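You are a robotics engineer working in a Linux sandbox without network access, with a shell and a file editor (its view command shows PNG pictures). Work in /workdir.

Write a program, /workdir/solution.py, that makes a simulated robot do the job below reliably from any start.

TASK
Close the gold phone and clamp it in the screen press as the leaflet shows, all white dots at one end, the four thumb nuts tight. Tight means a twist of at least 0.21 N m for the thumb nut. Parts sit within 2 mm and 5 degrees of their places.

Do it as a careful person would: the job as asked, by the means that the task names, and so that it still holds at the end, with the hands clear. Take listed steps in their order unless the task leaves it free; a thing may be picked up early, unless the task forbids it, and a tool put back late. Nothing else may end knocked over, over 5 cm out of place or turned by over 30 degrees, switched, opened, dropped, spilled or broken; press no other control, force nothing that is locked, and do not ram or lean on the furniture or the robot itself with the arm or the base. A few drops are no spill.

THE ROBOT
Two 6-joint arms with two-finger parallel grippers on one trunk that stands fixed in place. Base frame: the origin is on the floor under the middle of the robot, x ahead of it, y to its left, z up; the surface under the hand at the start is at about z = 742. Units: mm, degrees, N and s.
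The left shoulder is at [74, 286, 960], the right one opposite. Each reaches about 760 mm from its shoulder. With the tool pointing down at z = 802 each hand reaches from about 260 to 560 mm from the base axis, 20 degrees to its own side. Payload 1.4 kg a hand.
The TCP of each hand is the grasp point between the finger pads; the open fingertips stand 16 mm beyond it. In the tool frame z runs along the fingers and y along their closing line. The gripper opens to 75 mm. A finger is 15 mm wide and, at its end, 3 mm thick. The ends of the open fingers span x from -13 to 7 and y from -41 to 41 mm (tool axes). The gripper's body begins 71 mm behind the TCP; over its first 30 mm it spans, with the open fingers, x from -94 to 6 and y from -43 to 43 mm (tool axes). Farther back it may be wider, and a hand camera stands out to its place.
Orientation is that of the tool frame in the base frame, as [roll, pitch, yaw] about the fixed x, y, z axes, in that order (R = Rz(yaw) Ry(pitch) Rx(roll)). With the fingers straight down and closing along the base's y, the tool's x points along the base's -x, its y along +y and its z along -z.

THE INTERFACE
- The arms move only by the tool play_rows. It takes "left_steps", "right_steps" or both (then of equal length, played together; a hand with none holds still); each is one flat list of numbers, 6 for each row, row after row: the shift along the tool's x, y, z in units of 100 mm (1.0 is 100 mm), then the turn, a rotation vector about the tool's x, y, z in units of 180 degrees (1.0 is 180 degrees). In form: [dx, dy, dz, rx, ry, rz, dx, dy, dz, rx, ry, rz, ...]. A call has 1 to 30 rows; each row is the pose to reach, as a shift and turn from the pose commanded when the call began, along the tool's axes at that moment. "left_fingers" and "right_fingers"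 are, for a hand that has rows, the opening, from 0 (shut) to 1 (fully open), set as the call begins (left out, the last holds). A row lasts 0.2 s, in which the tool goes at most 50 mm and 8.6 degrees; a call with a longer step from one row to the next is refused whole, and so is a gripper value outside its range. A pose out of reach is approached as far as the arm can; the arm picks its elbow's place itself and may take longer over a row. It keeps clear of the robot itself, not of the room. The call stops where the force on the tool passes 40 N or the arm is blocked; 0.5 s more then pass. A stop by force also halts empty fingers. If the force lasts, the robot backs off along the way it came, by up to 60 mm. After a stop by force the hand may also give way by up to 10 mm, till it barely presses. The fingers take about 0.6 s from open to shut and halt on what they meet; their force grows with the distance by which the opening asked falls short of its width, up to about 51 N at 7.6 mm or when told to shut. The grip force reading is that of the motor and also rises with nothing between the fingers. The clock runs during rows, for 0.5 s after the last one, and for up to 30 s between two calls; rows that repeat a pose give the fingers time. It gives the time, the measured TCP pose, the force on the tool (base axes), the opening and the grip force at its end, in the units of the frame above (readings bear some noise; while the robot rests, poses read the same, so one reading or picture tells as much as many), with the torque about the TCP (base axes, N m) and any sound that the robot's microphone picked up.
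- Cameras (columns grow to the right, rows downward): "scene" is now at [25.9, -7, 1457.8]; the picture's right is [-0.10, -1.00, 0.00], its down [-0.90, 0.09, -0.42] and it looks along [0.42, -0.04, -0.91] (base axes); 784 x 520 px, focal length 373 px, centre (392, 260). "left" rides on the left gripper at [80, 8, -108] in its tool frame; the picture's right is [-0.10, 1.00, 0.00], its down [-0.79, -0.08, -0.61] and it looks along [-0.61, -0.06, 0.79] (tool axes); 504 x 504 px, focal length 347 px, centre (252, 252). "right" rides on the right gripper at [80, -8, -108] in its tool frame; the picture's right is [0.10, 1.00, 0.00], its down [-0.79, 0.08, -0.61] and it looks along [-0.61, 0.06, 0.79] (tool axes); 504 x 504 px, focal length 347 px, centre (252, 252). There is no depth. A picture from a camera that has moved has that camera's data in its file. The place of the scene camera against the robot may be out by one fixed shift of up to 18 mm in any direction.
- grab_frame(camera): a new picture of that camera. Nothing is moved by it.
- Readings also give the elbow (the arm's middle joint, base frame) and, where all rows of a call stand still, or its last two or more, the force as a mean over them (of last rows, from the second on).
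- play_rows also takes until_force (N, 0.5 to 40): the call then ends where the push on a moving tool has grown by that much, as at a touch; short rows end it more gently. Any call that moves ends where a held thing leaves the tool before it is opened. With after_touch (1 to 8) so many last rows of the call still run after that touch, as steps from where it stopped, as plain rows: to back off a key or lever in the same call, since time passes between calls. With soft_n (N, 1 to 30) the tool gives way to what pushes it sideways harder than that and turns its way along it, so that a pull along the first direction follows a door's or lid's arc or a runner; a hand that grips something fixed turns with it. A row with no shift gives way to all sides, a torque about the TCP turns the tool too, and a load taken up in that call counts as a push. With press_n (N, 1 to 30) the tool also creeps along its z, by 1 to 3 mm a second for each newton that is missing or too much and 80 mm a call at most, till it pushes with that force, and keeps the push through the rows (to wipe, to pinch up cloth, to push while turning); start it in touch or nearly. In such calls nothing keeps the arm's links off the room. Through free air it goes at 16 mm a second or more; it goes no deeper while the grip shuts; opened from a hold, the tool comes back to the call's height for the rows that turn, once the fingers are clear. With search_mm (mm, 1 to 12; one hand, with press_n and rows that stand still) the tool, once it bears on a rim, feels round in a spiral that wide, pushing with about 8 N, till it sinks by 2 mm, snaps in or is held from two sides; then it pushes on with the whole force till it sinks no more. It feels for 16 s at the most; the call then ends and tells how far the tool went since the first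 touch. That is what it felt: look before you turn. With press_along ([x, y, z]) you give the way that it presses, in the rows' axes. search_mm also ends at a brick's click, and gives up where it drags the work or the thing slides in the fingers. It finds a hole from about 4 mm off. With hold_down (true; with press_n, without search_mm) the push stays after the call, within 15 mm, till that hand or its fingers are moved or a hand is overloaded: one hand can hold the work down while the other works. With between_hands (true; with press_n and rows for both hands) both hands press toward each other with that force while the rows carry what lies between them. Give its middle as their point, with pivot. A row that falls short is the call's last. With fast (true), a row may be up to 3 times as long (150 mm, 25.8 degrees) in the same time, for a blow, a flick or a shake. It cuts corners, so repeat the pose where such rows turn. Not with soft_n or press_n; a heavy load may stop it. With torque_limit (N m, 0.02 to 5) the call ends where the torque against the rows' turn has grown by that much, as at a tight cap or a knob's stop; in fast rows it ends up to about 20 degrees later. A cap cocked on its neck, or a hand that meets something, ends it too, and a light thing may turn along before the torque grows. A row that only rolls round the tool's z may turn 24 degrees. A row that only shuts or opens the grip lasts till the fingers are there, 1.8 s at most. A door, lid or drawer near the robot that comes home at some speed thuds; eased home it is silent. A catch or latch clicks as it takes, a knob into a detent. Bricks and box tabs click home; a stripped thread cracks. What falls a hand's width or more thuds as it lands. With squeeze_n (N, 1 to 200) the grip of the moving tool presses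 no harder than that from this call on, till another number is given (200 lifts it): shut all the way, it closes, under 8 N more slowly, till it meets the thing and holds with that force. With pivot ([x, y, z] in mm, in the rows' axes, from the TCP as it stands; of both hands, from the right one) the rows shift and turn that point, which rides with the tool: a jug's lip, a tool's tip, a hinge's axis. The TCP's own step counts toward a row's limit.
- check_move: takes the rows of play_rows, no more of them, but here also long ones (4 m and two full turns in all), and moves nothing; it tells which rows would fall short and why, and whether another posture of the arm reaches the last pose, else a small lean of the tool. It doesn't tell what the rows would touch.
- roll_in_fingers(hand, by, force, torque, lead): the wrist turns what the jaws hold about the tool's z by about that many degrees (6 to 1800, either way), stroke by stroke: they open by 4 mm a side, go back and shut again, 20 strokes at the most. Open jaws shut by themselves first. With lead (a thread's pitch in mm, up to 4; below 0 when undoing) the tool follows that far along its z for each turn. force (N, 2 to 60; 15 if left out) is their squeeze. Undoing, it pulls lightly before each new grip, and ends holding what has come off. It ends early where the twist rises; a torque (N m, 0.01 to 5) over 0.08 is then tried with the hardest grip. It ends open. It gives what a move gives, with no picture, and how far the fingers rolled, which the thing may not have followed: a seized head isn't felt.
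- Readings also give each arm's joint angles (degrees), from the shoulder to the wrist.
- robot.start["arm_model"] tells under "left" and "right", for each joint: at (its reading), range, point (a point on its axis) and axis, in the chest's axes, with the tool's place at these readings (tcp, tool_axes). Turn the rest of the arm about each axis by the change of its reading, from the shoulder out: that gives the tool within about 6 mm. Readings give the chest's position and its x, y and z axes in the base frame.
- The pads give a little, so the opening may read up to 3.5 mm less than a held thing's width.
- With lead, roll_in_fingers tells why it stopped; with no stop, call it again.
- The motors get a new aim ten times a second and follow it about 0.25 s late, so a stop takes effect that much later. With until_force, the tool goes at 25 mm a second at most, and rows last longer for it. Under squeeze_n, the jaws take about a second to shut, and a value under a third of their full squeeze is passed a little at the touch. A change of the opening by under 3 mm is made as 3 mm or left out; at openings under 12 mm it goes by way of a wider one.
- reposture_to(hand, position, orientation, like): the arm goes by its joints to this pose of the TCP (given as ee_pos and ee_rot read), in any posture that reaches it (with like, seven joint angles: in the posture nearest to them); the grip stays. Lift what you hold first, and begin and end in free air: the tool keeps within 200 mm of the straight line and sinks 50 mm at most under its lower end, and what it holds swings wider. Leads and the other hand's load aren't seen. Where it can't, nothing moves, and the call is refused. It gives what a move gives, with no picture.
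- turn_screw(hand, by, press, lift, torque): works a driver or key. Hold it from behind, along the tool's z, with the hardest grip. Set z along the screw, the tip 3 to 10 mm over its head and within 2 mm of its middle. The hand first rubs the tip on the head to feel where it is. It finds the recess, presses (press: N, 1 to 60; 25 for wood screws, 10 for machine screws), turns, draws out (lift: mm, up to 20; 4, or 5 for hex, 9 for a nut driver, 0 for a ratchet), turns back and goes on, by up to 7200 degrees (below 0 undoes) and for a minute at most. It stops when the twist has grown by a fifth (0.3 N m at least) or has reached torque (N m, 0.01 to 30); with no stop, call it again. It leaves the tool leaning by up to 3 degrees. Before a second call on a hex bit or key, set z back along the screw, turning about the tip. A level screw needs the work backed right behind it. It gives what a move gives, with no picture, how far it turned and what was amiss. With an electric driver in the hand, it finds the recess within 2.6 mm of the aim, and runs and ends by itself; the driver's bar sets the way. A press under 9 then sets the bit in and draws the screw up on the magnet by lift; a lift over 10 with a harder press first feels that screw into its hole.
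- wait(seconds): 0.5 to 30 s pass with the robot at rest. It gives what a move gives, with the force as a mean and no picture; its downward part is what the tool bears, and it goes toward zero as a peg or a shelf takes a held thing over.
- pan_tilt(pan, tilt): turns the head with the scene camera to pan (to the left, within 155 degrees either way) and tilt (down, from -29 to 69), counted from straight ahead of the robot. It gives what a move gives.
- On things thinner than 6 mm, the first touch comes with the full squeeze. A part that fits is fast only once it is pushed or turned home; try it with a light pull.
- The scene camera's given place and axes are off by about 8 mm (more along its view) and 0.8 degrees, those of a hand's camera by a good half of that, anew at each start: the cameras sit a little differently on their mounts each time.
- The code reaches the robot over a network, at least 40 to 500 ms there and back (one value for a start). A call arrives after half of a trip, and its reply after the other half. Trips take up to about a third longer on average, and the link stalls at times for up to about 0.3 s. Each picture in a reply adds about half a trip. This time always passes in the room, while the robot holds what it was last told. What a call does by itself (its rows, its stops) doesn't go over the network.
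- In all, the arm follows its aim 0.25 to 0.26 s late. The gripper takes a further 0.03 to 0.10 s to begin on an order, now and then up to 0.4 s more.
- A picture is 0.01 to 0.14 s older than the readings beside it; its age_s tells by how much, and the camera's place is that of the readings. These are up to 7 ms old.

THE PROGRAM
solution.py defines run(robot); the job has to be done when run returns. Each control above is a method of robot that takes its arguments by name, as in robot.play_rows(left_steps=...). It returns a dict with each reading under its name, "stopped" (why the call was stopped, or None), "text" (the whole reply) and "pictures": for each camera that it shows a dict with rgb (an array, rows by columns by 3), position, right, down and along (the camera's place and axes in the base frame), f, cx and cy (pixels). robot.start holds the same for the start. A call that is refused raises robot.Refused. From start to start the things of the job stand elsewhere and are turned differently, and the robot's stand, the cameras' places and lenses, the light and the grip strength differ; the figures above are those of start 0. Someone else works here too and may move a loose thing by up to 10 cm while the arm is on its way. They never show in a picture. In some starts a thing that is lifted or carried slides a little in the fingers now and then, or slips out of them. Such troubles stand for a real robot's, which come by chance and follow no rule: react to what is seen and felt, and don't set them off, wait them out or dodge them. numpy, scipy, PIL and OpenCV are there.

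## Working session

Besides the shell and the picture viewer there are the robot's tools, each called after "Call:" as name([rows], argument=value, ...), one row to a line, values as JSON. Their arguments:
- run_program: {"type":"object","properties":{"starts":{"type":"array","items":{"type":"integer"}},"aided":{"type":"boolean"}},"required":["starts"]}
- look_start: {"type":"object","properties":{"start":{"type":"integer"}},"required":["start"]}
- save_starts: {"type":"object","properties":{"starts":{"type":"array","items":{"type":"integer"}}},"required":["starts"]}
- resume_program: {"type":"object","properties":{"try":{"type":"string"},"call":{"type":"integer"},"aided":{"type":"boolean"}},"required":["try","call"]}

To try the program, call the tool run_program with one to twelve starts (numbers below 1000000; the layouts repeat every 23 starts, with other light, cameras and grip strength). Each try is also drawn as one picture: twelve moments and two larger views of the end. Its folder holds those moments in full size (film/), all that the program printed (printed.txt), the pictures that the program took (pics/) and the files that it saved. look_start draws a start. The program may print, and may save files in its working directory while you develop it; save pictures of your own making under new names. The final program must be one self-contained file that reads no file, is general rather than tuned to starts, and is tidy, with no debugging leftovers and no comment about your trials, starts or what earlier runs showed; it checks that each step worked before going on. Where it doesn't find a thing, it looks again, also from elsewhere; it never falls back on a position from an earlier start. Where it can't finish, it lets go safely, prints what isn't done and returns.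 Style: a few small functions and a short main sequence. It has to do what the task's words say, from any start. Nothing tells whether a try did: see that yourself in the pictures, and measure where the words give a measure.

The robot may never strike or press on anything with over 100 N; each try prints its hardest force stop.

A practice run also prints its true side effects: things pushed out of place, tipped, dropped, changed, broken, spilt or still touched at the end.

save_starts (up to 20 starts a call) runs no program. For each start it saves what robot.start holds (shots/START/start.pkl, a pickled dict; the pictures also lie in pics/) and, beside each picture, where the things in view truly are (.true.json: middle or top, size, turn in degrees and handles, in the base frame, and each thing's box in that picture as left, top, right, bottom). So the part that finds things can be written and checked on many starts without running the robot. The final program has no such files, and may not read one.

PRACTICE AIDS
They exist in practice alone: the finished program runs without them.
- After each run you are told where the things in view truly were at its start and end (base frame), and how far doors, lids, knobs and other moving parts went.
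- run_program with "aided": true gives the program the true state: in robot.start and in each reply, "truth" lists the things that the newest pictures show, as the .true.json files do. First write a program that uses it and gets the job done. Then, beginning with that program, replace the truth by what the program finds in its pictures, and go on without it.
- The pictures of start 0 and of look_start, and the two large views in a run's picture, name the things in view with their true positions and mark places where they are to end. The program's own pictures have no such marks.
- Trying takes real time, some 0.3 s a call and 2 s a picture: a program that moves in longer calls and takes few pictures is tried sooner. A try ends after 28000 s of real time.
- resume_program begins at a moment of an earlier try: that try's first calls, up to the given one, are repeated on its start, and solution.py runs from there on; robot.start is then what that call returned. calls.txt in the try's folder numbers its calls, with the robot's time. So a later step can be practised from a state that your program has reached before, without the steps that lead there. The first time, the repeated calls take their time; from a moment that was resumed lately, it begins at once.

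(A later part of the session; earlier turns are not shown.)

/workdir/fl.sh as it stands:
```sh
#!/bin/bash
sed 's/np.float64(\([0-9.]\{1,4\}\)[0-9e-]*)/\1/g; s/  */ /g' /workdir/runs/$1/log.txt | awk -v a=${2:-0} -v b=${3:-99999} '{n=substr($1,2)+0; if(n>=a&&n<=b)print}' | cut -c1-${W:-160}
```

```bash
cd /workdir && cat s/g_plan.py
```

```text
# ---------------------------------------------------------------- planning

FINGER_BALLS = np.array([(4, 1, 13, 3), (-3, 1, 13, 3), (3, 2, 3, 4), (-9, 2, 3, 4), (1, 4, -10, 6), (-19, 4, -10, 6),
                         (-2, 8, -28, 10), (-32, 10, -28, 11), (-5, 12, -50, 15), (-40, 12, -50, 15),
                         (-78, 5, -55, 17)], float)
HAND_BALLS = np.array([*[(x, y, -80, 23) for x in (-12, -76) for y in (-27, 27)], (-44, 0, -115, 36),
                       (88, 0, -120, 24), (45, 0, -100, 15)], float)
ARM_BALLS = {3: np.array([(-30, 0, z, 45) for z in (60, 130, 200)], float),
             4: np.array([(0, 0, 0, 50), (0, 0, 74, 42), (-62, 0, 74, 45), (-50, 0, 25, 40)], float)}
TIP_HEIGHT = {"screen": -0.7, "plate": 8.0, "nut": 4.0}
ROUND_WIDTH = {"plate": 27.5, "nut": 28.0}
DECK_SPACE = ((-200, -440, 800), (160, 440, 900))
WALL, LIFT, TIPPING_HEIGHT, MOST_FOLD, DETOUR, AWKWARD = -319.0, 32.0, 52.0, 204.0, 1.5, 3.0


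def block(pose, low, high):
    """An obstacle box, as the pose that maps the room into it and its half size."""
    low, high = np.array(low, float), np.array(high, float)
    return inv(pose @ shift(*(low + high) / 2)), (high - low) / 2


def balls(frames, opening, load=None):
    """Centres and radii of the balls that cover an arm and the part in its hand."""
    hand = [(FINGER_BALLS + (0, opening / 2, 0, 0)) * (1, way, 1, 1) for way in (1, -1)] + [HAND_BALLS]
    if load:
        hand.append(np.c_[apply(inv(load.parent.pose) @ load.pose, load.shape.grid(5, 3, 2)), np.full(15, 3)])
    groups = {**ARM_BALLS, 7: np.vstack(hand)}
    return (np.concatenate([apply(frames[link], group[:, :3]) for link, group in groups.items()], -2),
            np.concatenate([group[:, 3] for group in groups.values()]))


def in_phone(bench, part):
    return part.kind in ("board", "battery") and (np.abs(apply(inv(bench.phone.pose), part.pose[:3, 3])) < (60, 27, 6)).all()


def part_blocks(bench, skip, roomy):
    """The press and the loose parts. `roomy` fills the space between the studs."""
    base = bench.base.pose
    blocks = [block(base, (-90, -61, 0), (90, 61, STUD_TOP if roomy else 8)),
              *[block(base @ shift(*stud), (-4, -4, 0), (4, 4, STUD_TOP - 8)) for stud in STUDS],
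              *[block(base @ shift(*corner * (57, 24)), (-10, -10, 0), (10, 10, GUIDE_TOP)) for corner in CORNERS
                if skip and skip.kind in ("pad", "phone")]]
    blocks += [block(bench.rails.pose, rail.corners.min(0), rail.corners.max(0)) for rail in bench.rails.shape.solids]
    if skip and in_phone(bench, skip):
        blocks += [block(bench.phone.pose @ turn(Z, angle), low, (80, 45, 6))
                   for angle in (0.0, 180.0) for low in ((63.7, -45, 0), (-80, 30.7, 0))]
    for part in bench.parts[1:]:
        if part is not skip and (part.parent is bench.room or part.kind in ROUND_WIDTH):
            corners = np.vstack([solid.corners for solid in part.shape.solids])
            bodies = [solid.corners for solid in part.shape.solids[:2]] if part.kind == "plate" else [corners]
            blocks += [block(part.pose, body.min(0) - (0, 0, 10), body.max(0) - (0, 0, 2.5)) for body in bodies]
    return blocks


def obstacles(bench, arm, skip=None, roomy=False):
    """Bench, wall, leaflet, the robot's deck and shoulder, the other arm and the parts."""
    mat, other = bench.mat.pose, arm.other
    centres, radii = balls(other.frames(np.array(PARKED[other.side])), FULL_OPENING)
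    return [block(mat, (-205, -330, -99), (500, 900, -7)), block(mat, (-205, 300, -9), (200, 900, 25)),
            block(mat, (-900, -600, -99), (900, WALL, 900)),
            block(mat @ shift(x=180) @ turn(Y, 27), (0, -330, 0), (200, 900, 300)),
            block(np.eye(4), *DECK_SPACE), block(shift(*SHOULDER[arm.side]), (-50, -50, -60), (50, 50, 100)),
            block(np.eye(4), (centres - radii[:, None]).min(0), (centres + radii[:, None]).max(0)),
            *part_blocks(bench, skip, roomy)]


def clearance(blocks, centres, radii):
    least = np.full(centres.shape[:-2], np.inf)
    for into, half in blocks:
        beyond = np.abs(apply(into, centres)) - half
        distance = norm(np.maximum(beyond, 0), axis=-1) + np.minimum(beyond.max(-1), 0)
        least = np.minimum(least, (distance - radii).min(-1))
    return least


def elbow_room(arm, blocks, joints, opening, load=None):
    """An arm's clearance. The robot itself keeps off its deck by the bare readings, so these count too."""
    as_read = clearance([block(np.eye(4), *DECK_SPACE)], *balls(chained(link_steps(arm.side, joints)), opening))
    return np.minimum(clearance(blocks, *balls(arm.frames(joints), opening, load)), as_read - 5)


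def strain(arm, blocks, poses, opening, wanted_gap=6.0):
    """How awkward each tool pose is; infinite where the arm cannot be there."""
    joints = arm.solve(poses, 3)
    margin = np.minimum(joints - JOINT_LOW, JOINT_HIGH - joints)
    cost = (np.maximum(0, 1 - margin / (8, 8, 8, 8, 30, 8)) ** 2).sum(-1) + (joints[..., 4] / 70) ** 2
    cost += (np.maximum(0, 55 - joints[..., 2]) / 45) ** 2
    gap, possible = np.full(cost.shape, -1.0), (margin > 0).all(-1)
    gap[possible] = elbow_room(arm, blocks, joints[possible], opening)
    return np.where(gap > 0, cost + 2 * np.maximum(0, 1 - gap / wanted_gap) ** 2, np.inf)


def raised(arm, pose, height):
    """Joint angles over a pose; where the arm is too short for that, it swings up from the shoulder."""
    joints = arm.solve(shift(z=height) @ pose)
    if (joints > JOINT_LOW - 1).all() and (joints < JOINT_HIGH + 1).all():
        return joints
    reach = norm(pose[:2, 3] - SHOULDER[arm.side][:2]) - CRANK
    return arm.solve(pose) - (0, np.degrees(height / reach), 0, 0, 0, 0)


def vantage(bench, arm, pose):
    """Joint angles, on the way to a pose, at which the hand's camera has a good view of what is there."""
    azimuth, lean, distance, short = combinations(range(0, 360, 20), range(-12, 37, 12), (70, 100, 135, 170), (0, 50, 100))
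    poses = shift(*pose[:3, 3]) @ turn(Z, azimuth) @ turn(Y, 180 - lean) @ shift(short, 0, -distance)
    over_deck = np.maximum(0, 230 - (poses @ arm.camera.local)[:, 0, 3])
    cost = (strain(arm, obstacles(bench, arm, roomy=True), poses, arm.opening, 30) + over_deck / 30 + short / 70
            + np.abs(lean) / 50 + np.abs(distance - 100) / 200 + norm(poses[:, :3, 1] - pose[:3, 1], axis=1) / 2)
    dev_log("vantage", cost.min(), azimuth[cost.argmin()], lean[cost.argmin()], distance[cost.argmin()], short[cost.argmin()])  #DEV
    return arm.solve(poses[cost.argmin()]) if np.isfinite(cost.min()) else raised(arm, pose, LIFT)


def route(bench, arm, goal, load=None, wanted_gap=22.0):
    """Joint angles that lead to a goal, with the hand lifted and drawn in as far as the obstacles need."""
    share = np.linspace(0, 1, 25)
    rise, fold, ramp, delay = combinations((0, 3, 6, 10, 15, 22, 32, 45), (0, 0.7, 1.3, 1.9), (0.17, 0.5), (0, 0.15))
    ahead = np.clip((share - delay[:, None]) / (1 - 2 * delay[:, None]), 0, 1)
    bulge = np.minimum(1, np.minimum(share, 1 - share) / ramp[:, None]) * rise[:, None]
    lift = np.outer(fold, (0, 0, 1, -1, 0, 0)) + (0, -1, 0, 1, 0, 0)
    paths = arm.joints + ahead[..., None] * (goal - arm.joints) + bulge[..., None] * lift[:, None]
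    paths = np.clip(paths, JOINT_LOW - 2, JOINT_HIGH + 1)
    paths[..., 3] = np.minimum(paths[..., 3], MOST_FOLD - paths[..., 2])
    gap = elbow_room(arm, obstacles(bench, arm, load, roomy=True), paths, arm.opening, load)
    steps = norm(np.diff(balls(arm.frames(paths), arm.opening, load)[0], axis=1), axis=-1).max(-1)
    cost = (steps * (1 + 30 * np.maximum(0, 1 - np.minimum(gap[:, 1:], gap[:, :-1]) / wanted_gap) ** 2)).sum(1)
    best = cost.argmin()
    dev_log("route", rise[best], fold[best], gap[best].min(), gap[best, [0, -1]])  #DEV
    if gap[best].min() < min(0, gap[best, 0], gap[best, -1]) - 2:
        raise Trouble(f"the {arm.side} arm has no free way")
    bends = norm(np.diff(paths[best], 2, axis=0), axis=1) > 1e-6
    return [*paths[best, 1:-1][bends], goal]


def leaning_holds(offset, height, azimuth, lean):
    """Tool poses whose lowest fingertip corner is at a height, leaning away from the camera."""
    tip = np.where(lean > 0, 7, -5) * np.sin(np.radians(lean))
    return shift(offset, 0, height + tip) @ turn(Z, azimuth) @ turn(Y, 180.0 - lean) @ shift(z=-16)


def holds_on(part):
    """Tool poses, in a part's frame, that hold it across its width, and how poor a hold each one is."""
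    step = {"nut": 15, "plate": 30, "board": 90}.get(part.kind, 180)
    spare = part.shape.half[0] - 14
    offsets = np.linspace(-spare, spare, 7) if step == 180 else (0,)
    offset, azimuth, lean = combinations(offsets, np.arange(0, 360, step), np.arange(-24, 49, 8))
    on_stack = part.kind in ("pad", "phone", "screen") and part.pose[2, 3] > SURFACE + 19
    height = TIP_HEIGHT.get(part.kind, 0.0) + 2.4 * on_stack
    blind = np.cos(np.radians(azimuth)) ** 2 * (part.kind == "plate")
    return leaning_holds(offset, height, azimuth, lean), (offset / 50) ** 2 + ((lean - 4) / 30) ** 2 + blind


def width_in(part, hold):
    """A part's width between the fingers."""
    across = np.abs(hold[:3, Y]).argmax()
    return part.shape.top if across == Z else ROUND_WIDTH.get(part.kind) or 2 * part.shape.half[across]


def turns_of(part, pose):
    """Holds on a toppled part, its pose over a spot once the hand has swung, and how little each one helps."""
    nut = part.kind == "nut"
    swings = [(8, 8), (40, 40), *([(48, -32), (-32, 48)] if nut else [(48, -60)])]
    azimuth, before, after = np.array([(azimuth, *swing) for azimuth in range(0, 360, 10) for swing in swings], float).T
    points, middle = part.shape.samples[:, :3], pose @ shift(z=0.6 * part.shape.top)
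    tips = max(apply(pose, points)[:, Z].min(), middle[Z, 3] - part.shape.top / 2)
    holds = inv(pose) @ levelled(middle, tips) @ leaning_holds(0.0, 0.0, azimuth, before)
    ends = leaning_holds(0.0, 0.0, 0.0, after) @ inv(holds)
    ends = shift(z=np.where(after < -40, TIPPING_HEIGHT, -apply(ends, points)[..., Z].min(1))) @ ends
    closing = np.abs(holds[:, :3, Y])
    squareness = np.maximum(closing.max(1), nut * norm(closing[:, :2], axis=1))
    return holds, ends, 600 * (1 - squareness) - 30 * ends[:, Z, Z] + [width_in(part, hold) / 8 for hold in holds]


def free_spots(bench, part, count=90):
    """Poses on the mat with room round the part."""
    x, y, angle = combinations(np.arange(-160, 161, 16), np.arange(-260, 261, 20), np.arange(0, 360, 15))
    spots = shift(x, y, 0) @ turn(Z, angle)
    outline = part.shape.grid(9, 5, 1)
    spots = bench.mat.pose @ spots[(np.abs(apply(spots, outline))[..., :2] < bench.mat.shape.half - 4).all((1, 2))]
    spots = np.random.default_rng(len(spots)).permutation(spots)[:5000]
    gap = clearance(part_blocks(bench, part, roomy=True), apply(spots, outline), 0)
    return spots[np.argsort(-np.minimum(gap, 22), kind="stable")[:min(count, (gap > 8).sum())]]


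def spot_for(bench, arm, part, release, next_hold):
    """The free spot, if any, at which a part is most easily let go and taken again."""
    spots, opening = free_spots(bench, part, 600), width_in(part, np.eye(4)) + 14
    poses = spots[:, None] @ [release, shift(z=LIFT) @ release, next_hold]
    cost = np.minimum(strain(arm, obstacles(bench, arm, part, roomy=True), poses, opening, 25), (np.inf, np.inf, 10)).sum(1)
    return spots[cost.argmin()] if np.isfinite(cost).any() else None


def efforts(bench, part, poses, spare):
    """How awkward it is to hold a part, by pose, arm and hold, with the fingers open by `spare` more than it needs."""
    holds, poor = holds_on(part)
    width = max(width_in(part, hold) for hold in holds)
    return np.stack([strain(arm, obstacles(bench, arm, part), poses[:, None] @ holds, width + spare)
                     for arm in bench.arms], 1) + poor / 2


def least_effort(bench, part):
    return efforts(bench, part, part.pose[None], 10).min()


def plan_transfer(bench, part, parent, places, tried):
    """Arm, hold, parent and place for the next move of a part: one of its places, or a spot for a better hold."""
    holds, taking = holds_on(part)[0], efforts(bench, part, part.pose[None], 10)
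    for arm, hold in tried:
        taking[0, bench.arms.index(arm)] += 0.2 * (norm((holds - hold)[:, :3, :3], axis=(1, 2)) < 0.7)
    placing = efforts(bench, part, parent.pose @ places, 4) * (1 if part.kind == "nut" else 3)
    stops, costs = places, taking + placing
    if costs.min() > taking.min() + placing.min() + DETOUR or not np.isfinite(costs.min()):
        spots = free_spots(bench, part)
        there = efforts(bench, part, spots, 14)
        onward = np.minimum((there + placing.min(0)).min((1, 2)), there.min((1, 2)) + placing.min() + 3 * DETOUR)
        stops, costs = np.vstack([stops, spots]), np.vstack([costs, taking + there + onward[:, None, None] + DETOUR])
    if not np.isfinite(costs.min()):
        raise Trouble(f"the {part.kind} cannot be brought to its place")
    stop, arm, hold = np.unravel_index(costs.argmin(), costs.shape)
    dev_log("plan", part.kind, bench.arms[arm].side, "direct" if stop < len(places) else "via", "off %.0f az %.0f lean %.0f" % (holds[hold][0, 3], heading(holds[hold]), 180 - tilt(holds[hold])), taking.min(), placing.min(), costs.min(), bench.arms[arm].solve(part.pose @ holds[hold]).round(), bench.arms[arm].solve((parent.pose if stop < len(places) else np.eye(4)) @ stops[stop] @ holds[hold]).round())  #DEV
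    return bench.arms[arm], holds[hold], parent if stop < len(places) else bench.room, stops[stop]


def plan_turn(bench, part):
    """Arm, hold, tool pose over the spot, and spot for the next move of a toppled part, if there is one."""
    holds, ends, poor = turns_of(part, part.pose)
    opening = width_in(part, np.eye(4)) + 12
    cost = np.array([strain(arm, obstacles(bench, arm, part), part.pose @ holds, opening) + poor for arm in bench.arms])
    for side, k in zip(*np.unravel_index(cost.argsort(None)[:(cost < 55).sum()], cost.shape)):
        arm, release, (later, _, useless) = bench.arms[side], ends[k] @ holds[k], turns_of(part, ends[k])
        spot = spot_for(bench, arm, part, release, ends[k] @ later[useless.argmin()] if tilt(ends[k]) > 78 else release)
        if spot is not None:
            dev_log("turn up", arm.side, tilt(part.pose), 180 - tilt(part.pose @ holds[k]), tilt(ends[k]), cost[side, k] - poor[k], poor[k])  #DEV
            return arm, holds[k], release, spot
    return None


def pushes_on(part):
    """Points just outside a part's outline, the shifts of a fingertip from there, and where each leaves the part."""
    side, along, slant, length, gap = combinations(range(0, 360, 90), (-0.7, 0, 0.7), range(-40, 41, 20), (25, 45), (12, 20))
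    outward, sideways = np.moveaxis(turn(Z, side)[:, :3, :2], -1, 0)
    level = levelled(part.pose, apply(part.pose, part.shape.foot(part.pose, 2, 2))[:, Z].mean() - 2)
    points = apply(level, (outward + along[:, None] * sideways) * (*part.shape.half, 0))
    ways = -(level @ turn(Z, side + slant))[:, :3, 0]
    levers, moves = points - level[:3, 3], ways * length[:, None]
    spin = np.cross(levers, moves)[:, 2] / ((levers ** 2).sum(1) + 0.35 * (part.shape.half ** 2).sum())
    ends = shift(*(points + moves).T) @ turn(Z, np.degrees(spin)) @ shift(*-points.T) @ part.pose
    return points - gap[:, None] * ways, moves + (gap[:, None] - 2) * ways, ends


def pointing(bearing):
    """Poses of the shut hand, leaning out along about this bearing, with its lowest corner at the origin."""
    azimuth, lean, roll = combinations(range(-24, 25, 12), (15, 35, 47, 54, 61), (-90, -65, -40, 0, 40, 65, 90))
    hands = turn(Z, bearing + azimuth) @ turn(Y, 180 - lean) @ turn(Z, roll)
    tips = apply(hands, combinations((7, -5), (2, -2), (16,)).T)
    return shift(*-tips[np.arange(len(tips)), tips[..., 2].argmin(1)].T) @ hands


def remoteness(bench, part, poses):
    """How awkward a part is to hold at each pose, how far it is from easy reach and how near the wall."""
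    reach = np.min([norm(poses[:, :3, 3] - shoulder, axis=1) for shoulder in SHOULDER.values()], 0)
    by_wall = np.maximum(0, WALL + 80 - (inv(bench.mat.pose) @ poses)[:, Y, 3])
    return np.minimum(efforts(bench, part, poses, 10).min((1, 2)), 6) + np.abs(reach - 450) / 15 + by_wall / 30


def plan_push(bench, part):
    """The cost of the best push that makes a part easier to hold, and its arm, start in the part's frame and shift."""
    starts, moves, ends = pushes_on(part)
    gains = remoteness(bench, part, part.pose[None]) - remoteness(bench, part, ends)
    crowded = np.maximum(0, 4 - clearance(obstacles(bench, bench.arms[0], part), apply(ends, part.shape.grid(9, 5, 1)), 0))
    least, plan = np.inf, None
    for arm in bench.arms:
        before, after = obstacles(bench, arm), obstacles(bench, arm, part)
        for k in np.flatnonzero((gains > 0.3) & [bench.on_bench(end, margin=20) for end in ends]):
            hands = shift(*starts[k]) @ pointing(bearing_of(arm.side, starts[k]))
            riding_up = np.minimum(0, hands[:, :3, 2] @ moves[k]) / norm(moves[k])
            cost = (strain(arm, before, hands, 0) + strain(arm, after, shift(*moves[k]) @ hands, 0)
                    + 2 * riding_up ** 2 + crowded[k] / 3 - gains[k])
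            if cost.min() < least:
                least, plan = cost.min(), (arm, inv(part.pose) @ hands[cost.argmin()], moves[k])
                note = (arm.side, least, gains[k], crowded[k], apply(inv(part.pose), starts[k]), moves[k], heading(ends[k]), 180 - tilt(hands[cost.argmin()]), arm.solve(hands[cost.argmin()]).round(), riding_up[cost.argmin()])  #DEV
    dev_log("push", part.kind, *(note if plan else ["none"]))  #DEV
    return least, plan


def plan_drag(bench, part):
    """Arm, start and shift with which the fingertips on top of a part draw it away from the phone's rim."""
    starts = leaning_holds(0.0, part.shape.top - 1.5, *combinations(range(0, 360, 30), (0, 16, 32)))
    cost = np.array([strain(arm, obstacles(bench, arm, part), part.pose @ starts, 0) for arm in bench.arms])
    arm, start = np.unravel_index(cost.argmin(), cost.shape)
    x, y, _ = np.clip(apply(inv(bench.phone.pose), part.pose[:3, 3]), -15, 15)
    return bench.arms[arm], starts[start], bench.phone.pose[:3, :2] @ (-x, -y)


def in_the_way(bench, part, push_cost):
    """The nearest loose part, if any, without which this one could be held, or pushed much more easily."""
    loose = [other for other in bench.parts[1:] if other is not part and other.parent is bench.room]
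    for other in sorted(loose, key=lambda other: norm(other.pose[:3, 3] - part.pose[:3, 3]))[:3]:
        saved = bench.belief.save()
        other.hang(bench.room, NOWHERE, EXACT)
        helps = least_effort(bench, part) < AWKWARD or plan_push(bench, part)[0] < push_cost - DETOUR
        bench.belief.restore(saved)
        if helps:
            return other
    return None
```

```bash
cd /workdir && grep -n "TROUBLE" runs/038_start*/log.txt | sed 's/  */ /g' | cut -c1-120 | awk -F: '{k=$1; c[k]++; if(c[k]<=5)print}' 
```

```text
runs/038_start58/log.txt:103:[69 120s] TROUBLE the phone is not where it was
runs/038_start59/log.txt:199:[140 224s] TROUBLE the battery is not where it was
runs/038_start59/log.txt:280:[205 330s] TROUBLE the screen was not gripped
runs/038_start59/log.txt:297:[212 344s] TROUBLE the right arm: stopped in row 7 (right hand): the arm was blocked; the c
runs/038_start59/log.txt:325:[220 354s] TROUBLE the screen is not where it was
runs/038_start59/log.txt:355:[246 402s] TROUBLE the screen was not gripped
runs/038_start60/log.txt:296:[228 411s] TROUBLE the screen is not where it was
runs/038_start60/log.txt:581:[464 828s] TROUBLE the left arm: stopped in row 9 (left hand): the held thing left the tool
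runs/038_start60/log.txt:592:[473 848s] TROUBLE the left arm: stopped in row 7 (left hand): the held thing left the tool
runs/038_start60/log.txt:607:[488 879s] TROUBLE the left arm: stopped in row 8 (left hand): the held thing left the tool
runs/038_start60/log.txt:617:[496 896s] TROUBLE the left arm: stopped in row 6 (left hand): the held thing left the tool
runs/038_start63/log.txt:296:[228 369s] TROUBLE the screen has to be taken another way
runs/038_start63/log.txt:1087:[929 1445s] TROUBLE the left arm: out of reach
runs/038_start64/log.txt:127:[83 140s] TROUBLE the phone has to be taken another way
runs/038_start64/log.txt:232:[172 279s] TROUBLE the left arm: stopped in row 3 (left hand): the held thing left the tool
runs/038_start64/log.txt:245:[184 298s] TROUBLE the board is not where it was
runs/038_start64/log.txt:361:[273 448s] TROUBLE the left arm: stopped in row 14 (left hand): the held thing left the too
runs/038_start64/log.txt:390:[299 492s] TROUBLE the screen was not gripped
runs/038_start65/log.txt:168:[123 201s] TROUBLE the left arm: stopped in row 6 (left hand): the held thing left the tool
runs/038_start65/log.txt:212:[142 238s] TROUBLE the board was not gripped
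runs/038_start65/log.txt:229:[158 262s] TROUBLE the board was not gripped
runs/038_start65/log.txt:245:[173 286s] TROUBLE the board was not gripped
runs/038_start65/log.txt:261:[188 308s] TROUBLE the board was not gripped
runs/038_start66/log.txt:255:[196 316s] TROUBLE the battery was not gripped
runs/038_start66/log.txt:762:[658 984s] TROUBLE the nut does not go down
runs/038_start66/log.txt:926:[790 1249s] TROUBLE the nut is not where it was
runs/038_start71/log.txt:63:[33 73s] TROUBLE the pad is not where it was
runs/038_start71/log.txt:632:[460 867s] TROUBLE the left arm: stopped in row 1 (left hand): the held thing left the tool
```

```bash
cd /workdir && W=170 ./fl.sh 038_start59 195 250 | grep -v "route" | head -80
```

```text
[195 314s] steer [ 4.74 1.52 -2.96 -0.08 -0.43 0.15]
[196 315s] steer [ 1.65 1.09 4.1 -0.06 0.38 -0.05]
[197 316s] steer [ 2.35 0.48 5.19 -0.32 0.42 -0.01]
[198 317s] steer [-1.51 -0.07 -0.03 -0.47 1.11 0.15]
[199 319s] steer [ 4.12 1.51 1.26 -0.1 -0.05 0.06]
[200 320s] steer [-0.39 -0.05 0.56 -0.48 0.95 -0.1 ]
[200 320s] steer [-0.39 -0.05 -2.14 -0.48 0.95 -0.1 ]
[201 321s] steer [ 0.93 -0.11 6.39 -0.12 0.33 -0.13]
[202 322s] steer [ 3.78 0.26 3.07 0.31 -0.36 -0.15]
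[203 323s] steer [0.72 1.34 1.64 0. 0.18 0.08]
[204 324s] steer [-0.46 -0.05 -0.44 -0.33 0.55 -0.04]
[204 324s] pick miss [-0.46 -0.05 0.26 -0.33 0.55 -0.04]
[205 330s] grip screen 57.70 0.00
[205 330s] TROUBLE the screen was not gripped
[205 330s] MARK trouble
[208 334s] plan screen right via off -60 az 180 lean 48 2.57 0.03 5.69 [ 25. 82. 18. 42. -16. -14.] [ 44. 37. 114. -10. -13. -11.]
[209 336s] vantage 1.04 40.00 36.00 135.00 0.00
[211 339s] pic 54 mat:0.03/11 robot:0.88/54 robot:0.77/54 base:0.04/109 pad:0.01/14 scree:0.00/81 phone:0.12/58 batte:0.00/57 nut:0.00/76
[211 339s] pic 54 mat:0.14/10 robot:0.87/51 robot:0.73/54 base:0.86/112 pad:0.04/12 scree:0.03/82 phone:0.78/77 batte:0.99/63 nut:0.01/74
[211 339s] second look [0.0, 0.03] [0.03, 0.85]
[211 339s] find screen [659.88 42.93 750.13] 45.78 0.67 0.95 72.58 0.57
[211 339s] find screen [670.56 53.65 742.45] 45.77 2.25 0.74 56.63 0.57
[211 339s] find screen [655.45 38.29 750.06] -134.41 2.29 0.73 81.57 0.53
[211 339s] find screen [658.57 41.26 747.8 ] -134.20 2.75 0.71 80.13 0.53
[211 339s] find screen [665.87 49.35 749.6 ] -134.53 1.95 0.68 75.91 0.50
[211 339s] find screen [676.99 60.25 741.98] -135.40 0.77 0.54 74.62 0.50
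[211 339s] found screen [659.88 42.93 750.13] 45.78 0.67 0.95 1.52 7
[212 344s] STOPPED stopped in row 7 (right hand): the arm was blocked; the commanded pose is now the measured one
[212 344s] TROUBLE the right arm: stopped in row 7 (right hand): the arm was blocked; the commanded pose is now the measured one
[212 344s] MARK trouble
[215 348s] plan screen right via off -60 az 180 lean 48 3.00 0.03 6.09 [ 25. 81. 18. 40. -16. -14.] [ 58. 35. 116. -13. 9. 9.]
[216 350s] vantage 1.13 40.00 36.00 135.00 0.00
[218 352s] swinging [-1.38 2.7 0.72 -0.26 0.03 -0.12]
[220 354s] pic 56 mat:0.52/8 robot:0.85/55 robot:0.81/54 base:0.02/114 pad:0.00/11 scree:0.00/80 phone:0.06/52 batte:0.43/46 nut:0.01/63
[220 354s] pic 56 mat:0.76/9 robot:0.85/55 robot:0.79/54 base:0.04/111 pad:0.36/17 scree:0.35/78 phone:0.18/43 batte:0.00/19 nut:0.02/58
[220 354s] second look [0.0, 0.01] [0.34, 0.03]
[220 354s] find screen [631.64 9.75 751.52] -134.09 0.19 0.70 79.29 0.85
[220 354s] find screen [637.81 16.9 742. ] -134.88 0.00 0.58 71.74 0.85
[220 354s] find screen [638.01 17.24 742. ] 44.45 0.01 0.74 83.03 0.79
[220 354s] find screen [635.54 14.51 746.79] -135.53 2.49 0.63 83.31 0.75
[220 354s] find screen [628.89 7.39 751.24] -134.49 8.95 0.55 78.91 0.75
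[220 354s] find screen [627.18 5.45 752.04] -133.65 0.93 0.50 80.95 0.75
[220 354s] find screen [628.32 6.37 751.28] -134.51 3.87 0.56 77.65 0.75
[220 354s] find screen [634.7 13.94 747.21] -135.30 8.71 0.67 97.33 0.75
[220 354s] find screen [630.22 8.21 753.28] -134.74 6.54 0.70 92.41 0.75
[220 354s] find screen [629.27 7.66 752.56] -134.62 2.92 0.61 77.92 0.75
[220 354s] find screen [631.33 9.59 752.1 ] -134.36 1.24 0.68 80.46 0.75
[220 354s] find screen [630.7 10.3 746.4] 44.54 8.54 0.62 82.28 0.69
[220 354s] find screen [625.72 5.59 750.68] 44.62 12.95 0.53 96.00 0.69
[220 354s] find screen [628.3 6.52 751.95] 44.60 5.95 0.70 80.20 0.69
[220 354s] find screen [627.21 5.69 752.85] 44.51 6.39 0.68 80.26 0.69
[220 354s] find screen [628.52 6.78 752.03] 44.56 5.84 0.71 79.73 0.69
[220 354s] find screen [630.31 8.18 749.72] 45.35 6.43 0.50 82.49 0.69
[220 354s] find screen [620.8 -4.72 757.31] 50.93 24.48 0.54 73.41 0.69
[220 354s] found screen [631.64 9.75 751.52] -134.09 0.19 0.70 1.54 37
[220 354s] TROUBLE the screen is not where it was
[220 354s] MARK trouble
[227 368s] pic 57 mat:0.99/18 base:0.95/122 plate:1.00/92 pad:0.98/10 pad:1.00/22 scree:0.26/32 phone:0.94/121 batte:0.97/61 nut:1.00/28 nut:0.99/26 nut:1.00/32 nut:1.00/
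[227 368s] find screen [647.38 34.18 752.13] 44.03 0.75 0.89 32.66 0.80
[227 368s] find screen [649.76 36.76 752.5 ] -135.30 1.73 0.51 32.92 0.68
[227 368s] find screen [661.82 47.93 752.05] 44.08 0.93 0.53 31.58 0.62
[227 368s] found screen [647.38 34.18 752.13] 44.03 0.75 0.89 1.69 4
[227 368s] pic 57 mat:0.99/18 base:0.95/122 plate:1.00/92 pad:0.98/10 pad:1.00/22 scree:0.89/33 phone:0.94/121 batte:0.97/61 nut:1.00/28 nut:0.99/26 nut:1.00/32 nut:1.00/
[227 368s] plan screen right via off -60 az 180 lean 48 2.31 0.03 5.41 [ 26. 71. 38. 31. -14. -12.] [ 45. 35. 116. -12. -11. -9.]
[228 372s] vantage 0.91 40.00 36.00 100.00 0.00
[230 376s] pic 58 mat:0.59/9 robot:0.83/55 robot:0.87/54 base:0.04/89 pad:0.32/9 scree:0.31/94 phone:0.41/13 nut:0.00/22
[230 376s] pic 58 mat:0.25/10 robot:0.83/55 robot:0.87/54 base:0.60/49 scree:0.67/98
[230 376s] second look [0.31, 0.03] [0.66, 0.59]
[232 379s] pic 59 mat:0.10/10 robot:0.85/55 robot:0.77/54 base:0.01/8 scree:0.70/74 nut:0.00/18
[233 382s] steer [ -6.84 -5.9 -25.68 -1.2 2.62 -0.4 ]
[234 383s] steer [ -4.68 -3.67 -24.96 -1. 1.98 -0.28]
[235 384s] steer [ -5.33 -2.44 -30.53 -1.15 2.25 -0.21]
[236 386s] steer [ -4.98 -2.93 -34.41 -1.23 2.45 -0.24]
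[237 387s] steer [ -3.53 -1.86 -38.49 -1.25 2.57 -0.17]
[238 388s] steer [ -0.2 0.75 -33.67 -0.77 1.93 -0.02]
[240 391s] steer [ -5.65 -3.42 -22.26 -1.06 2.05 -0.28]
[241 392s] steer [ -4.02 -1.35 -24.46 -0.72 1.85 0.08]
[242 394s] steer [ -1.11 -0.24 -23.46 -0.65 1.06 -0.21]
[243 395s] steer [ -1.25 -1.83 -23.43 -0.84 1.45 -0.18]
[244 396s] steer [ 0.61 0.86 -18.99 -0.39 0.93 0.14]
```

```bash
cd /workdir && W=190 ./fl.sh 038_start60 380 500 | grep -v "route\|steer" | head -70
```

```text
[381 640s] pic 93 mat:0.60/11 robot:0.93/51 robot:0.88/43 plate:0.92/88 nut:0.95/73 nut:1.00/52
[381 640s] misfit nut [ 0.35 -0. 0.81 -0.26 -0.19 -0.04] 0.95
[381 640s] MARK nut
[381 640s] strokes 0.05 left 31 8.00
[384 646s] pic 94 mat:0.50/9 robot:0.93/48 robot:0.83/51 base:0.90/68 plate:0.88/189 nut:0.95/78
[386 655s] stroke 225.00 225.94 27.00 0.02 [ 0.37 0.78 -0.91 0.21 -0.07 -0.06] true yaw -82 z 797 [790.0, 805.0] plate [479.0, 247.0] 136 [777.0, 806.0]
[390 665s] stroke 225.00 451.92 26.90 -0.05 [ 0.26 -0.09 -1.23 0.05 -0.32 -0.02] true yaw 52 z 796 [789.0, 804.0] plate [479.0, 247.0] 136 [777.0, 806.0]
[393 674s] stroke 225.00 677.82 26.80 0.01 [-1.58 1.63 0.17 0.32 0.1 -0.1 ] true yaw -174 z 796 [788.0, 803.0] plate [479.0, 247.0] 136 [777.0, 806.0]
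[396 683s] stroke 225.00 903.29 26.80 -0.02 [ 0.89 -0.61 -0.8 0.05 -0.32 -0.52] true yaw -39 z 795 [787.0, 802.0] plate [479.0, 247.0] 136 [777.0, 806.0]
[400 693s] stroke 225.00 1129.01 26.70 -0.05 [-0.33 0.73 -0.31 0.34 -0.03 -0.28] true yaw 95 z 794 [786.0, 802.0] plate [479.0, 247.0] 136 [777.0, 806.0]
[403 702s] stroke 225.00 1354.62 26.50 -0.01 [ 0.63 -0.52 -0.42 -0.05 -0.49 -0.39] true yaw -133 z 793 [786.0, 801.0] plate [479.0, 247.0] 136 [777.0, 806.0]
[406 711s] stroke 225.00 1580.41 25.50 0.03 [ 2.26 0.56 -1.21 0.08 -0.45 -0.21] true yaw -5 z 792 [785.0, 800.0] plate [479.0, 247.0] 136 [777.0, 806.0]
[411 723s] stroke 225.00 1806.40 25.60 -0.02 [ 0.83 0.7 2.53 0.25 -0.56 -0.01] true yaw 129 z 792 [784.0, 799.0] plate [479.0, 247.0] 136 [777.0, 806.0]
[416 734s] stroke 225.00 2031.85 25.60 0.01 [ 2.39 0.12 0.16 -0.13 -0.79 -0.56] true yaw -96 z 791 [783.0, 798.0] plate [479.0, 248.0] 136 [775.0, 811.0]
[421 745s] stroke 113.15 2145.60 25.50 0.04 [-1.37 2.28 1.31 0.54 -0.03 -0.4 ] true yaw 151 z 790 [783.0, 798.0] plate [479.0, 248.0] 136 [775.0, 813.0]
[422 745s] pic 95 mat:0.63/7 robot:0.91/40 robot:0.90/33 plate:0.44/70 nut:0.85/55 nut:0.96/19
[422 745s] behind 0.77 0.85
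[423 748s] MARK run down
[423 748s] plan nut left direct off -4 az 165 lean 16 0.11 0.01 0.20 [-24. 61. 47. 55. -0. 1.] [ -7. 20. 108. 36. -2. -4.]
[424 749s] vantage 0.41 340.00 12.00 100.00 0.00
[426 751s] pic 96 mat:0.72/11 robot:0.94/40 robot:0.84/43 base:0.90/21 plate:0.54/56 nut:1.00/18 nut:0.99/78 nut:0.96/78
[428 755s] pic 97 mat:0.70/8 robot:0.95/39 robot:0.83/40 base:0.87/15 plate:0.38/33 nut:0.97/76 nut:0.98/77
[434 764s] pick miss [ 0.11 -0.15 1.02 0.22 -0.19 -0.11]
[435 766s] grip nut 28.00 26.90
[436 766s] pic 98 robot:0.89/31 robot:0.88/32 base:0.89/24 plate:0.00/28 nut:0.99/56 nut:1.00/75
[436 766s] held [ 0.63 0.17 1.28 0.23 0.33 -0.02] 0.99
[439 773s] pic 99 mat:0.59/9 robot:0.91/43 robot:0.89/33 base:0.84/158 plate:0.45/198 nut:0.96/35 nut:0.93/57 nut:1.00/31
[441 776s] pic 100 robot:0.94/44 robot:0.69/34 base:0.84/155 plate:0.53/168 nut:0.99/57
[450 788s] pic 101 robot:0.95/44 robot:0.82/36 base:0.82/153 plate:0.51/151 nut:1.00/56
[450 788s] misfit nut [-0.23 0.51 0.03 0.22 0.6 0.13] 1.00
[453 792s] pic 102 mat:0.49/6 robot:0.93/52 robot:0.80/43 base:0.90/154 plate:0.60/187 nut:0.98/23 nut:1.00/76 nut:1.00/8
[453 792s] misfit nut [-0.35 0.17 0.04 0.12 0.11 0.15] 1.00
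[453 792s] MARK nut
[453 792s] strokes 0.04 left 31 8.00
[456 797s] pic 103 mat:0.37/10 robot:0.89/40 robot:0.83/41 base:0.60/51 plate:0.32/138 nut:0.87/76 nut:0.99/79
[456 797s] pic 103 mat:0.29/10 robot:0.89/41 robot:0.84/41 base:0.48/54 plate:0.59/134 nut:0.86/77 nut:0.98/79
[456 797s] second look [0.87, 0.59] [0.85, 0.47]
[458 806s] stroke 225.00 225.17 25.60 0.00 [-0.58 -1.04 -0.62 0.09 -0.2 -0.83] true yaw 133 z 797 [790.0, 805.0] plate [479.0, 249.0] 136 [775.0, 813.0]
[460 813s] stroke 225.00 449.96 25.60 0.06 [ 1.43 0.35 -0.31 0.25 -0.52 -1.21] true yaw -91 z 796 [789.0, 804.0] plate [479.0, 249.0] 136 [775.0, 812.0]
[462 821s] stroke 225.00 674.47 26.30 0.09 [ 0.13 -0.86 0.38 -0.32 -0.32 -1.49] true yaw 140 z 796 [789.0, 804.0] plate [479.0, 248.0] 136 [775.0, 812.0]
[464 828s] STOPPED stopped in row 9 (left hand): the held thing left the tool; the commanded pose is now the measured one
[464 828s] stroke 225.00 674.47 2.00 -0.06 [ -7.41 17.76 -1.71 5.31 -0.51 -54.73] true yaw 107 z 796 [788.0, 803.0] plate [479.0, 248.0] 136 [775.0, 811.0]
[464 828s] TROUBLE the left arm: stopped in row 9 (left hand): the held thing left the tool; the commanded pose is now the measured one
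[464 828s] MARK trouble
[467 833s] strokes 0.04 left 31 8.00
[470 839s] pic 104 mat:0.57/10 robot:0.89/41 robot:0.84/40 base:0.65/50 plate:0.42/136 nut:0.88/76 nut:0.99/79
[470 839s] pic 104 mat:0.32/11 robot:0.89/41 robot:0.82/41 base:0.45/51 plate:0.80/131 nut:0.88/77 nut:0.99/79
[470 839s] second look [0.87, 0.64] [0.88, 0.44]
[473 848s] STOPPED stopped in row 7 (left hand): the held thing left the tool; the commanded pose is now the measured one
[473 848s] stroke 225.00 674.47 0.00 -0.07 [ -21.28 1.79 -3.41 4.94 3.31 -106.6 ] true yaw 94 z 796 [788.0, 803.0] plate [479.0, 248.0] 136 [775.0, 811.0]
[473 848s] TROUBLE the left arm: stopped in row 7 (left hand): the held thing left the tool; the commanded pose is now the measured one
[473 848s] MARK trouble
[476 852s] strokes 0.04 left 31 8.00
[479 858s] pic 105 mat:0.43/10 robot:0.88/41 robot:0.83/40 base:0.67/50 plate:0.46/134 nut:0.82/78 nut:0.95/79
[484 869s] stroke 225.00 900.51 25.50 -0.14 [ 1.24 1.28 -1.01 0.51 -0.27 0.04] true yaw 85 z 796 [788.0, 803.0] plate [479.0, 248.0] 136 [775.0, 811.0]
[488 879s] STOPPED stopped in row 8 (left hand): the held thing left the tool; the commanded pose is now the measured one
[488 879s] stroke 225.00 900.51 0.00 -0.11 [-10.19 10.49 -2.29 4.3 0.55 -74.13] true yaw 73 z 796 [788.0, 803.0] plate [479.0, 248.0] 136 [775.0, 811.0]
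[488 879s] TROUBLE the left arm: stopped in row 8 (left hand): the held thing left the tool; the commanded pose is now the measured one
[488 879s] MARK trouble
[491 884s] strokes 0.04 left 31 8.00
[494 890s] pic 106 mat:0.47/10 robot:0.87/40 robot:0.81/41 base:0.62/52 plate:0.49/136 nut:0.87/76 nut:0.98/79
[494 890s] pic 106 mat:0.27/10 robot:0.88/41 robot:0.82/41 base:0.42/52 plate:0.85/130 nut:0.88/77 nut:0.97/79
[494 890s] second look [0.87, 0.62] [0.88, 0.41]
[496 896s] STOPPED stopped in row 6 (left hand): the held thing left the tool; the commanded pose is now the measured one
[496 896s] stroke 225.00 900.51 0.30 -0.09 [ -15.26 -2.21 -2.65 3.57 3.41 -129.11] true yaw 73 z 796 [788.0, 803.0] plate [479.0, 248.0] 136 [775.0, 811.0]
[496 896s] TROUBLE the left arm: stopped in row 6 (left hand): the held thing left the tool; the commanded pose is now the measured one
[496 896s] MARK trouble
```

```bash
cd /workdir && for r in 56 57 58 60 61 62 63 64 66 71; do echo == $r; grep " stroke " runs/038_start$r/log.txt | sed 's/  */ /g' | awk '{print $5}' | tr '\n' ' ' | cut -c1-10 ; grep " stroke " runs/038_start$r/log.txt | sed 's/.*plate .*\] .* \[\(.*\)\.0, \(.*\)\.0\]/\1-\2/' | uniq -c | tr '\n' ' ' | sed 's/  */ /g'; echo; done; cat s/b_shapes.py | sed -n 70,129p
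```

```text
== 56
225.54 451
 48 777-805 
== 57
135.60 271
 46 777-805 
== 58
45.53 91.2
 85 777-805 
== 60
225.94 451
 8 777-806 1 775-811 2 775-813 2 775-812 5 775-811 
== 61
135.50 271
 46 777-805 
== 62
135.49 271
 48 777-805 
== 63
135.49 271
 46 777-805 
== 64
180.79 361
 46 777-805 
== 66
45.57 91.4
 91 777-805 
== 71
225.37 451
 40 777-805 
def rim(outer, inner, low, high, colour, **look):
    return [prism([outer[k - 1], outer[k], inner[k], inner[k - 1]], low, high, colour, **look)
            for k in range(len(outer))]


def corner_guides(middle, half, leg, thick, low, high):
    x, y = half
    legs = box(x, x + thick, y - leg, y + thick), box(x - leg, x, y, y + thick)
    return [prism(one * corner + middle, low, high, BLACK, shade=0.9) for corner in CORNERS for one in legs]


def finger(side):
    tip = [(x, y, 16) for x in (7, -5) for y in (0, 2)]
    knee = [(6.5, 0, -11), (6.5, 7.3, -11), (-25, 0.8, -11), (-25, 7, -11)]
    root = [(6.5, 3, -61), (6.5, 24, -61), (6.5, 24, -52), (-70, 3, -45), (-70, 24, -45), (-70, 3, -61)]
    return Shape(1.5, Solid(np.array(tip + knee) * (1, side, 1), CHARCOAL, shade=1),
                 Solid(np.array(knee + root) * (1, side, 1), CHARCOAL, shade=1, trust=0.3))


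BLACK, CHARCOAL, WHITE, STEEL, BRASS = (30, 30, 30), (45, 45, 45), (220, 218, 210), (170, 170, 170), (170, 130, 55)
CORNERS = np.array([(1, 1), (-1, 1), (-1, -1), (1, -1)])
STUDS, STUD_TOP, GUIDE_TOP, RAIL_HEIGHT = CORNERS * (72.0, 45.0), 55.0, 24.0, 7.0
BOARD_POCKET, BATTERY_POCKET = (-39.0, -3.0), (20.0, 0.0)
SHAPES = {
    "mat": Shape(10, prism(box(-175, 175, -277.5, 277.5), -2, 0, (105, 105, 105), shade=0.8, trust=0.3),
                 prism(box(-205, 440, -308, 295), -30, -2, WHITE, trust=0)),
    "base": Shape(3, prism(rounded(179.7, 121.5, 7.4), 3, 16, (165, 55, 50)),
                  prism(disc(-79, 0, 7.4), 16, 16.2, WHITE),
                  *corner_guides((0, 0), (62.9, 29.8), 16, 3.4, 16, GUIDE_TOP),
                  *[prism(disc(*stud, 4), 16, 36, (140, 90, 85), shade=0.8, trust=0) for stud in STUDS],
                  *[prism(disc(*stud, 4), 36, STUD_TOP, STEEL, shade=0.8, trust=0.6) for stud in STUDS]),
    "plate": Shape(3, prism(box(-84, 84, -56, 56), 0, 5, (190, 190, 195), shade=0.55),
                   prism(disc(0, 0, 14), 12, 27, CHARCOAL),
                   *[prism(disc(*stud, 5), 5, 5.1, CHARCOAL) for stud in STUDS]),
    "pad": Shape(2.5, prism(rounded(123.8, 57.8, 6.5), 1.1, 5, (235, 95, 45), shade=0.75)),
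    "screen": Shape(2.5, prism(rounded(123.8, 57.7, 6.4), 1.2, 3, (42, 42, 42), shade=0.9, trust=0.6),
                    prism(disc(-56, 18, 3.3), 3, 3.1, WHITE, trust=3),
                    prism(box(-57, -55.1, -5.6, 5.6), 3, 3.1, (150, 150, 150), trust=2)),
    "phone": Shape(2.5, prism(rounded(123.5, 57.5, 7), 1, 1.1, (150, 125, 85), trust=0),
                   prism(disc(-52.1, 22.1, 3.15), 1.3, 1.5, WHITE),
                   *rim(rounded(124, 58, 7), rounded(120.4, 54.4, 5.2), 1.2, 6.4, (200, 170, 115), shade=0.42, trust=0.6),
                   prism(rounded(116, 49.7, 3), 1.1, 1.3, (85, 85, 87), trust=0.3),
                   *corner_guides(BOARD_POCKET, (15.5, 18.5), 7, 1.6, 1.3, 2.2),
                   *corner_guides(BATTERY_POCKET, (34.6, 17.5), 10, 1.6, 1.3, 2.2)),
    "battery": Shape(2, prism(box(-33.6, 33.6, -16.8, 16.8), 1.1, 2.7, STEEL, trust=0),
                     prism(box(21.6, 30.3, -14.9, 14.9), 4, 4.1, (60, 120, 205)),
                     prism(box(-27.9, 33.7, -16.9, 16.9), 0.7, 4, (175, 175, 178), shade=0.55),
                     prism(box(-34, -27.9, -17, 17), 1, 2.8, (205, 135, 55), shade=0.85)),
    "nut": Shape(1.5, prism(disc(0, 0, 13.8, 15), 5, 15, BRASS, shade=0.6),
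                 prism(disc(0, 0, 4.2), -0.1, 15.1, (30, 22, 10), trust=0.7),
                 prism(disc(0, 0, 7.5), 0, 5, BRASS, shade=0.7, trust=0.7)),
    "board": Shape(1.5, prism(box(-14.85, 14.85, -17.9, 17.9), 0.3, 2.3, (35, 85, 50), shade=0.75),
                   prism(box(8.45, 13.7, -7.2, 7.2), 2.3, 2.5, (200, 110, 45)),
                   prism(box(-13, 5.1, -16.15, 16.15), 2.3, 4, (150, 148, 142), shade=0.5)),
    "rails": Shape(3, *[prism(box(x - 3, x + 3, -25, 25), 0, RAIL_HEIGHT, CHARCOAL, trust=0) for x in (40, -40)]),
}
SYMMETRY = {"pad": 180, "plate": 180, "nut": 8}
FINGERS = {side: finger(side) for side in (1, -1)}
PALM = Shape(1, prism(box(-94, 9, -90, 90), -100, -55, CHARCOAL, trust=0))
DECK = Shape(1, prism(box(-200, 178, -455, 455), 870, 895, CHARCOAL, trust=0))
```

```bash
cd /workdir && cat trk.py; python3 trk.py 038_start60 200 430 screen pad plate 2>&1 | tail -40
```

```text
"""trk.py run a b kind... : true track (base frame offsets) of moving parts"""
from d2 import *
run,a,b=sys.argv[1],int(sys.argv[2]),int(sys.argv[3]); seen=set(); out=[]; B=None
for nm,kw,r,n in calls(run):
    T=[t for t in r.get('truth') or [] if 'tablet' not in t['name']]
    B=next((t for t in T if 'press base' in t['name']),B)
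    for t in T:
        k=t['name'].split()[-1]
        if k in sys.argv[4:] and B:
            d=apply(turn(Z,-B['yaw']),np.subtract(t['centre'],(*B['centre'][:2],742)))
            key=(k,*(np.array(t['centre'])//2),t['yaw']//3,t.get('tilt',0)//3)
            if key not in seen and a<=n<=b: out.append('%d:%s %.0f,%.0f,%.0f y%d t%d'%(n,k[:3],*d,(t['yaw']-B['yaw']+180)%360-180,t.get('tilt',0)))
            seen.add(key)
print(' | '.join(out[:40]))
212:scr 259,24,10 y91 t0 | 214:scr 259,28,25 y91 t1 | 215:scr 46,-161,40 y90 t1 | 217:scr 46,-160,9 y90 t1 | 218:scr 45,-158,10 y90 t1 | 221:scr 45,-159,2 y90 t0 | 227:scr 98,-160,2 y95 t0 | 252:scr 96,-160,29 y95 t0 | 253:scr -0,-4,62 y0 t0 | 255:scr 1,-0,34 y0 t0 | 257:scr 3,1,32 y0 t0 | 258:scr 1,-0,31 y0 t0 | 259:scr 0,0,31 y0 t0 | 263:scr 1,1,29 y0 t0 | 270:scr 1,1,32 y0 t0 | 273:scr 3,1,31 y0 t0 | 279:scr -3,-3,31 y0 t1 | 280:scr -1,-1,34 y0 t1 | 282:scr 4,1,33 y0 t1 | 284:scr 2,-1,32 y0 t1 | 285:scr 2,-1,30 y0 t1 | 292:scr 2,-1,29 y0 t0 | 305:pad -167,-185,33 y-1 t0 | 306:pad -1,-4,64 y0 t1 | 308:pad 1,-1,38 y0 t0 | 309:pad 1,-1,35 y0 t0 | 312:pad 1,-0,34 y0 t1 | 313:pad 0,0,35 y0 t1 | 330:pla -170,13,43 y88 t0 | 331:pla -2,4,96 y-180 t1 | 333:pla -1,0,72 y-180 t0 | 335:pla -2,-1,70 y-180 t0 | 336:pla 0,0,69 y-179 t0 | 337:pla 0,0,67 y-180 t0 | 338:pla 0,0,65 y-180 t0 | 339:pla 0,0,50 y-180 t0 | 341:pla 0,0,49 y-180 t1 | 416:pad 0,0,35 y0 t3 | 416:scr 2,-1,31 y0 t3 | 416:pla -1,1,51 y-180 t4
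```

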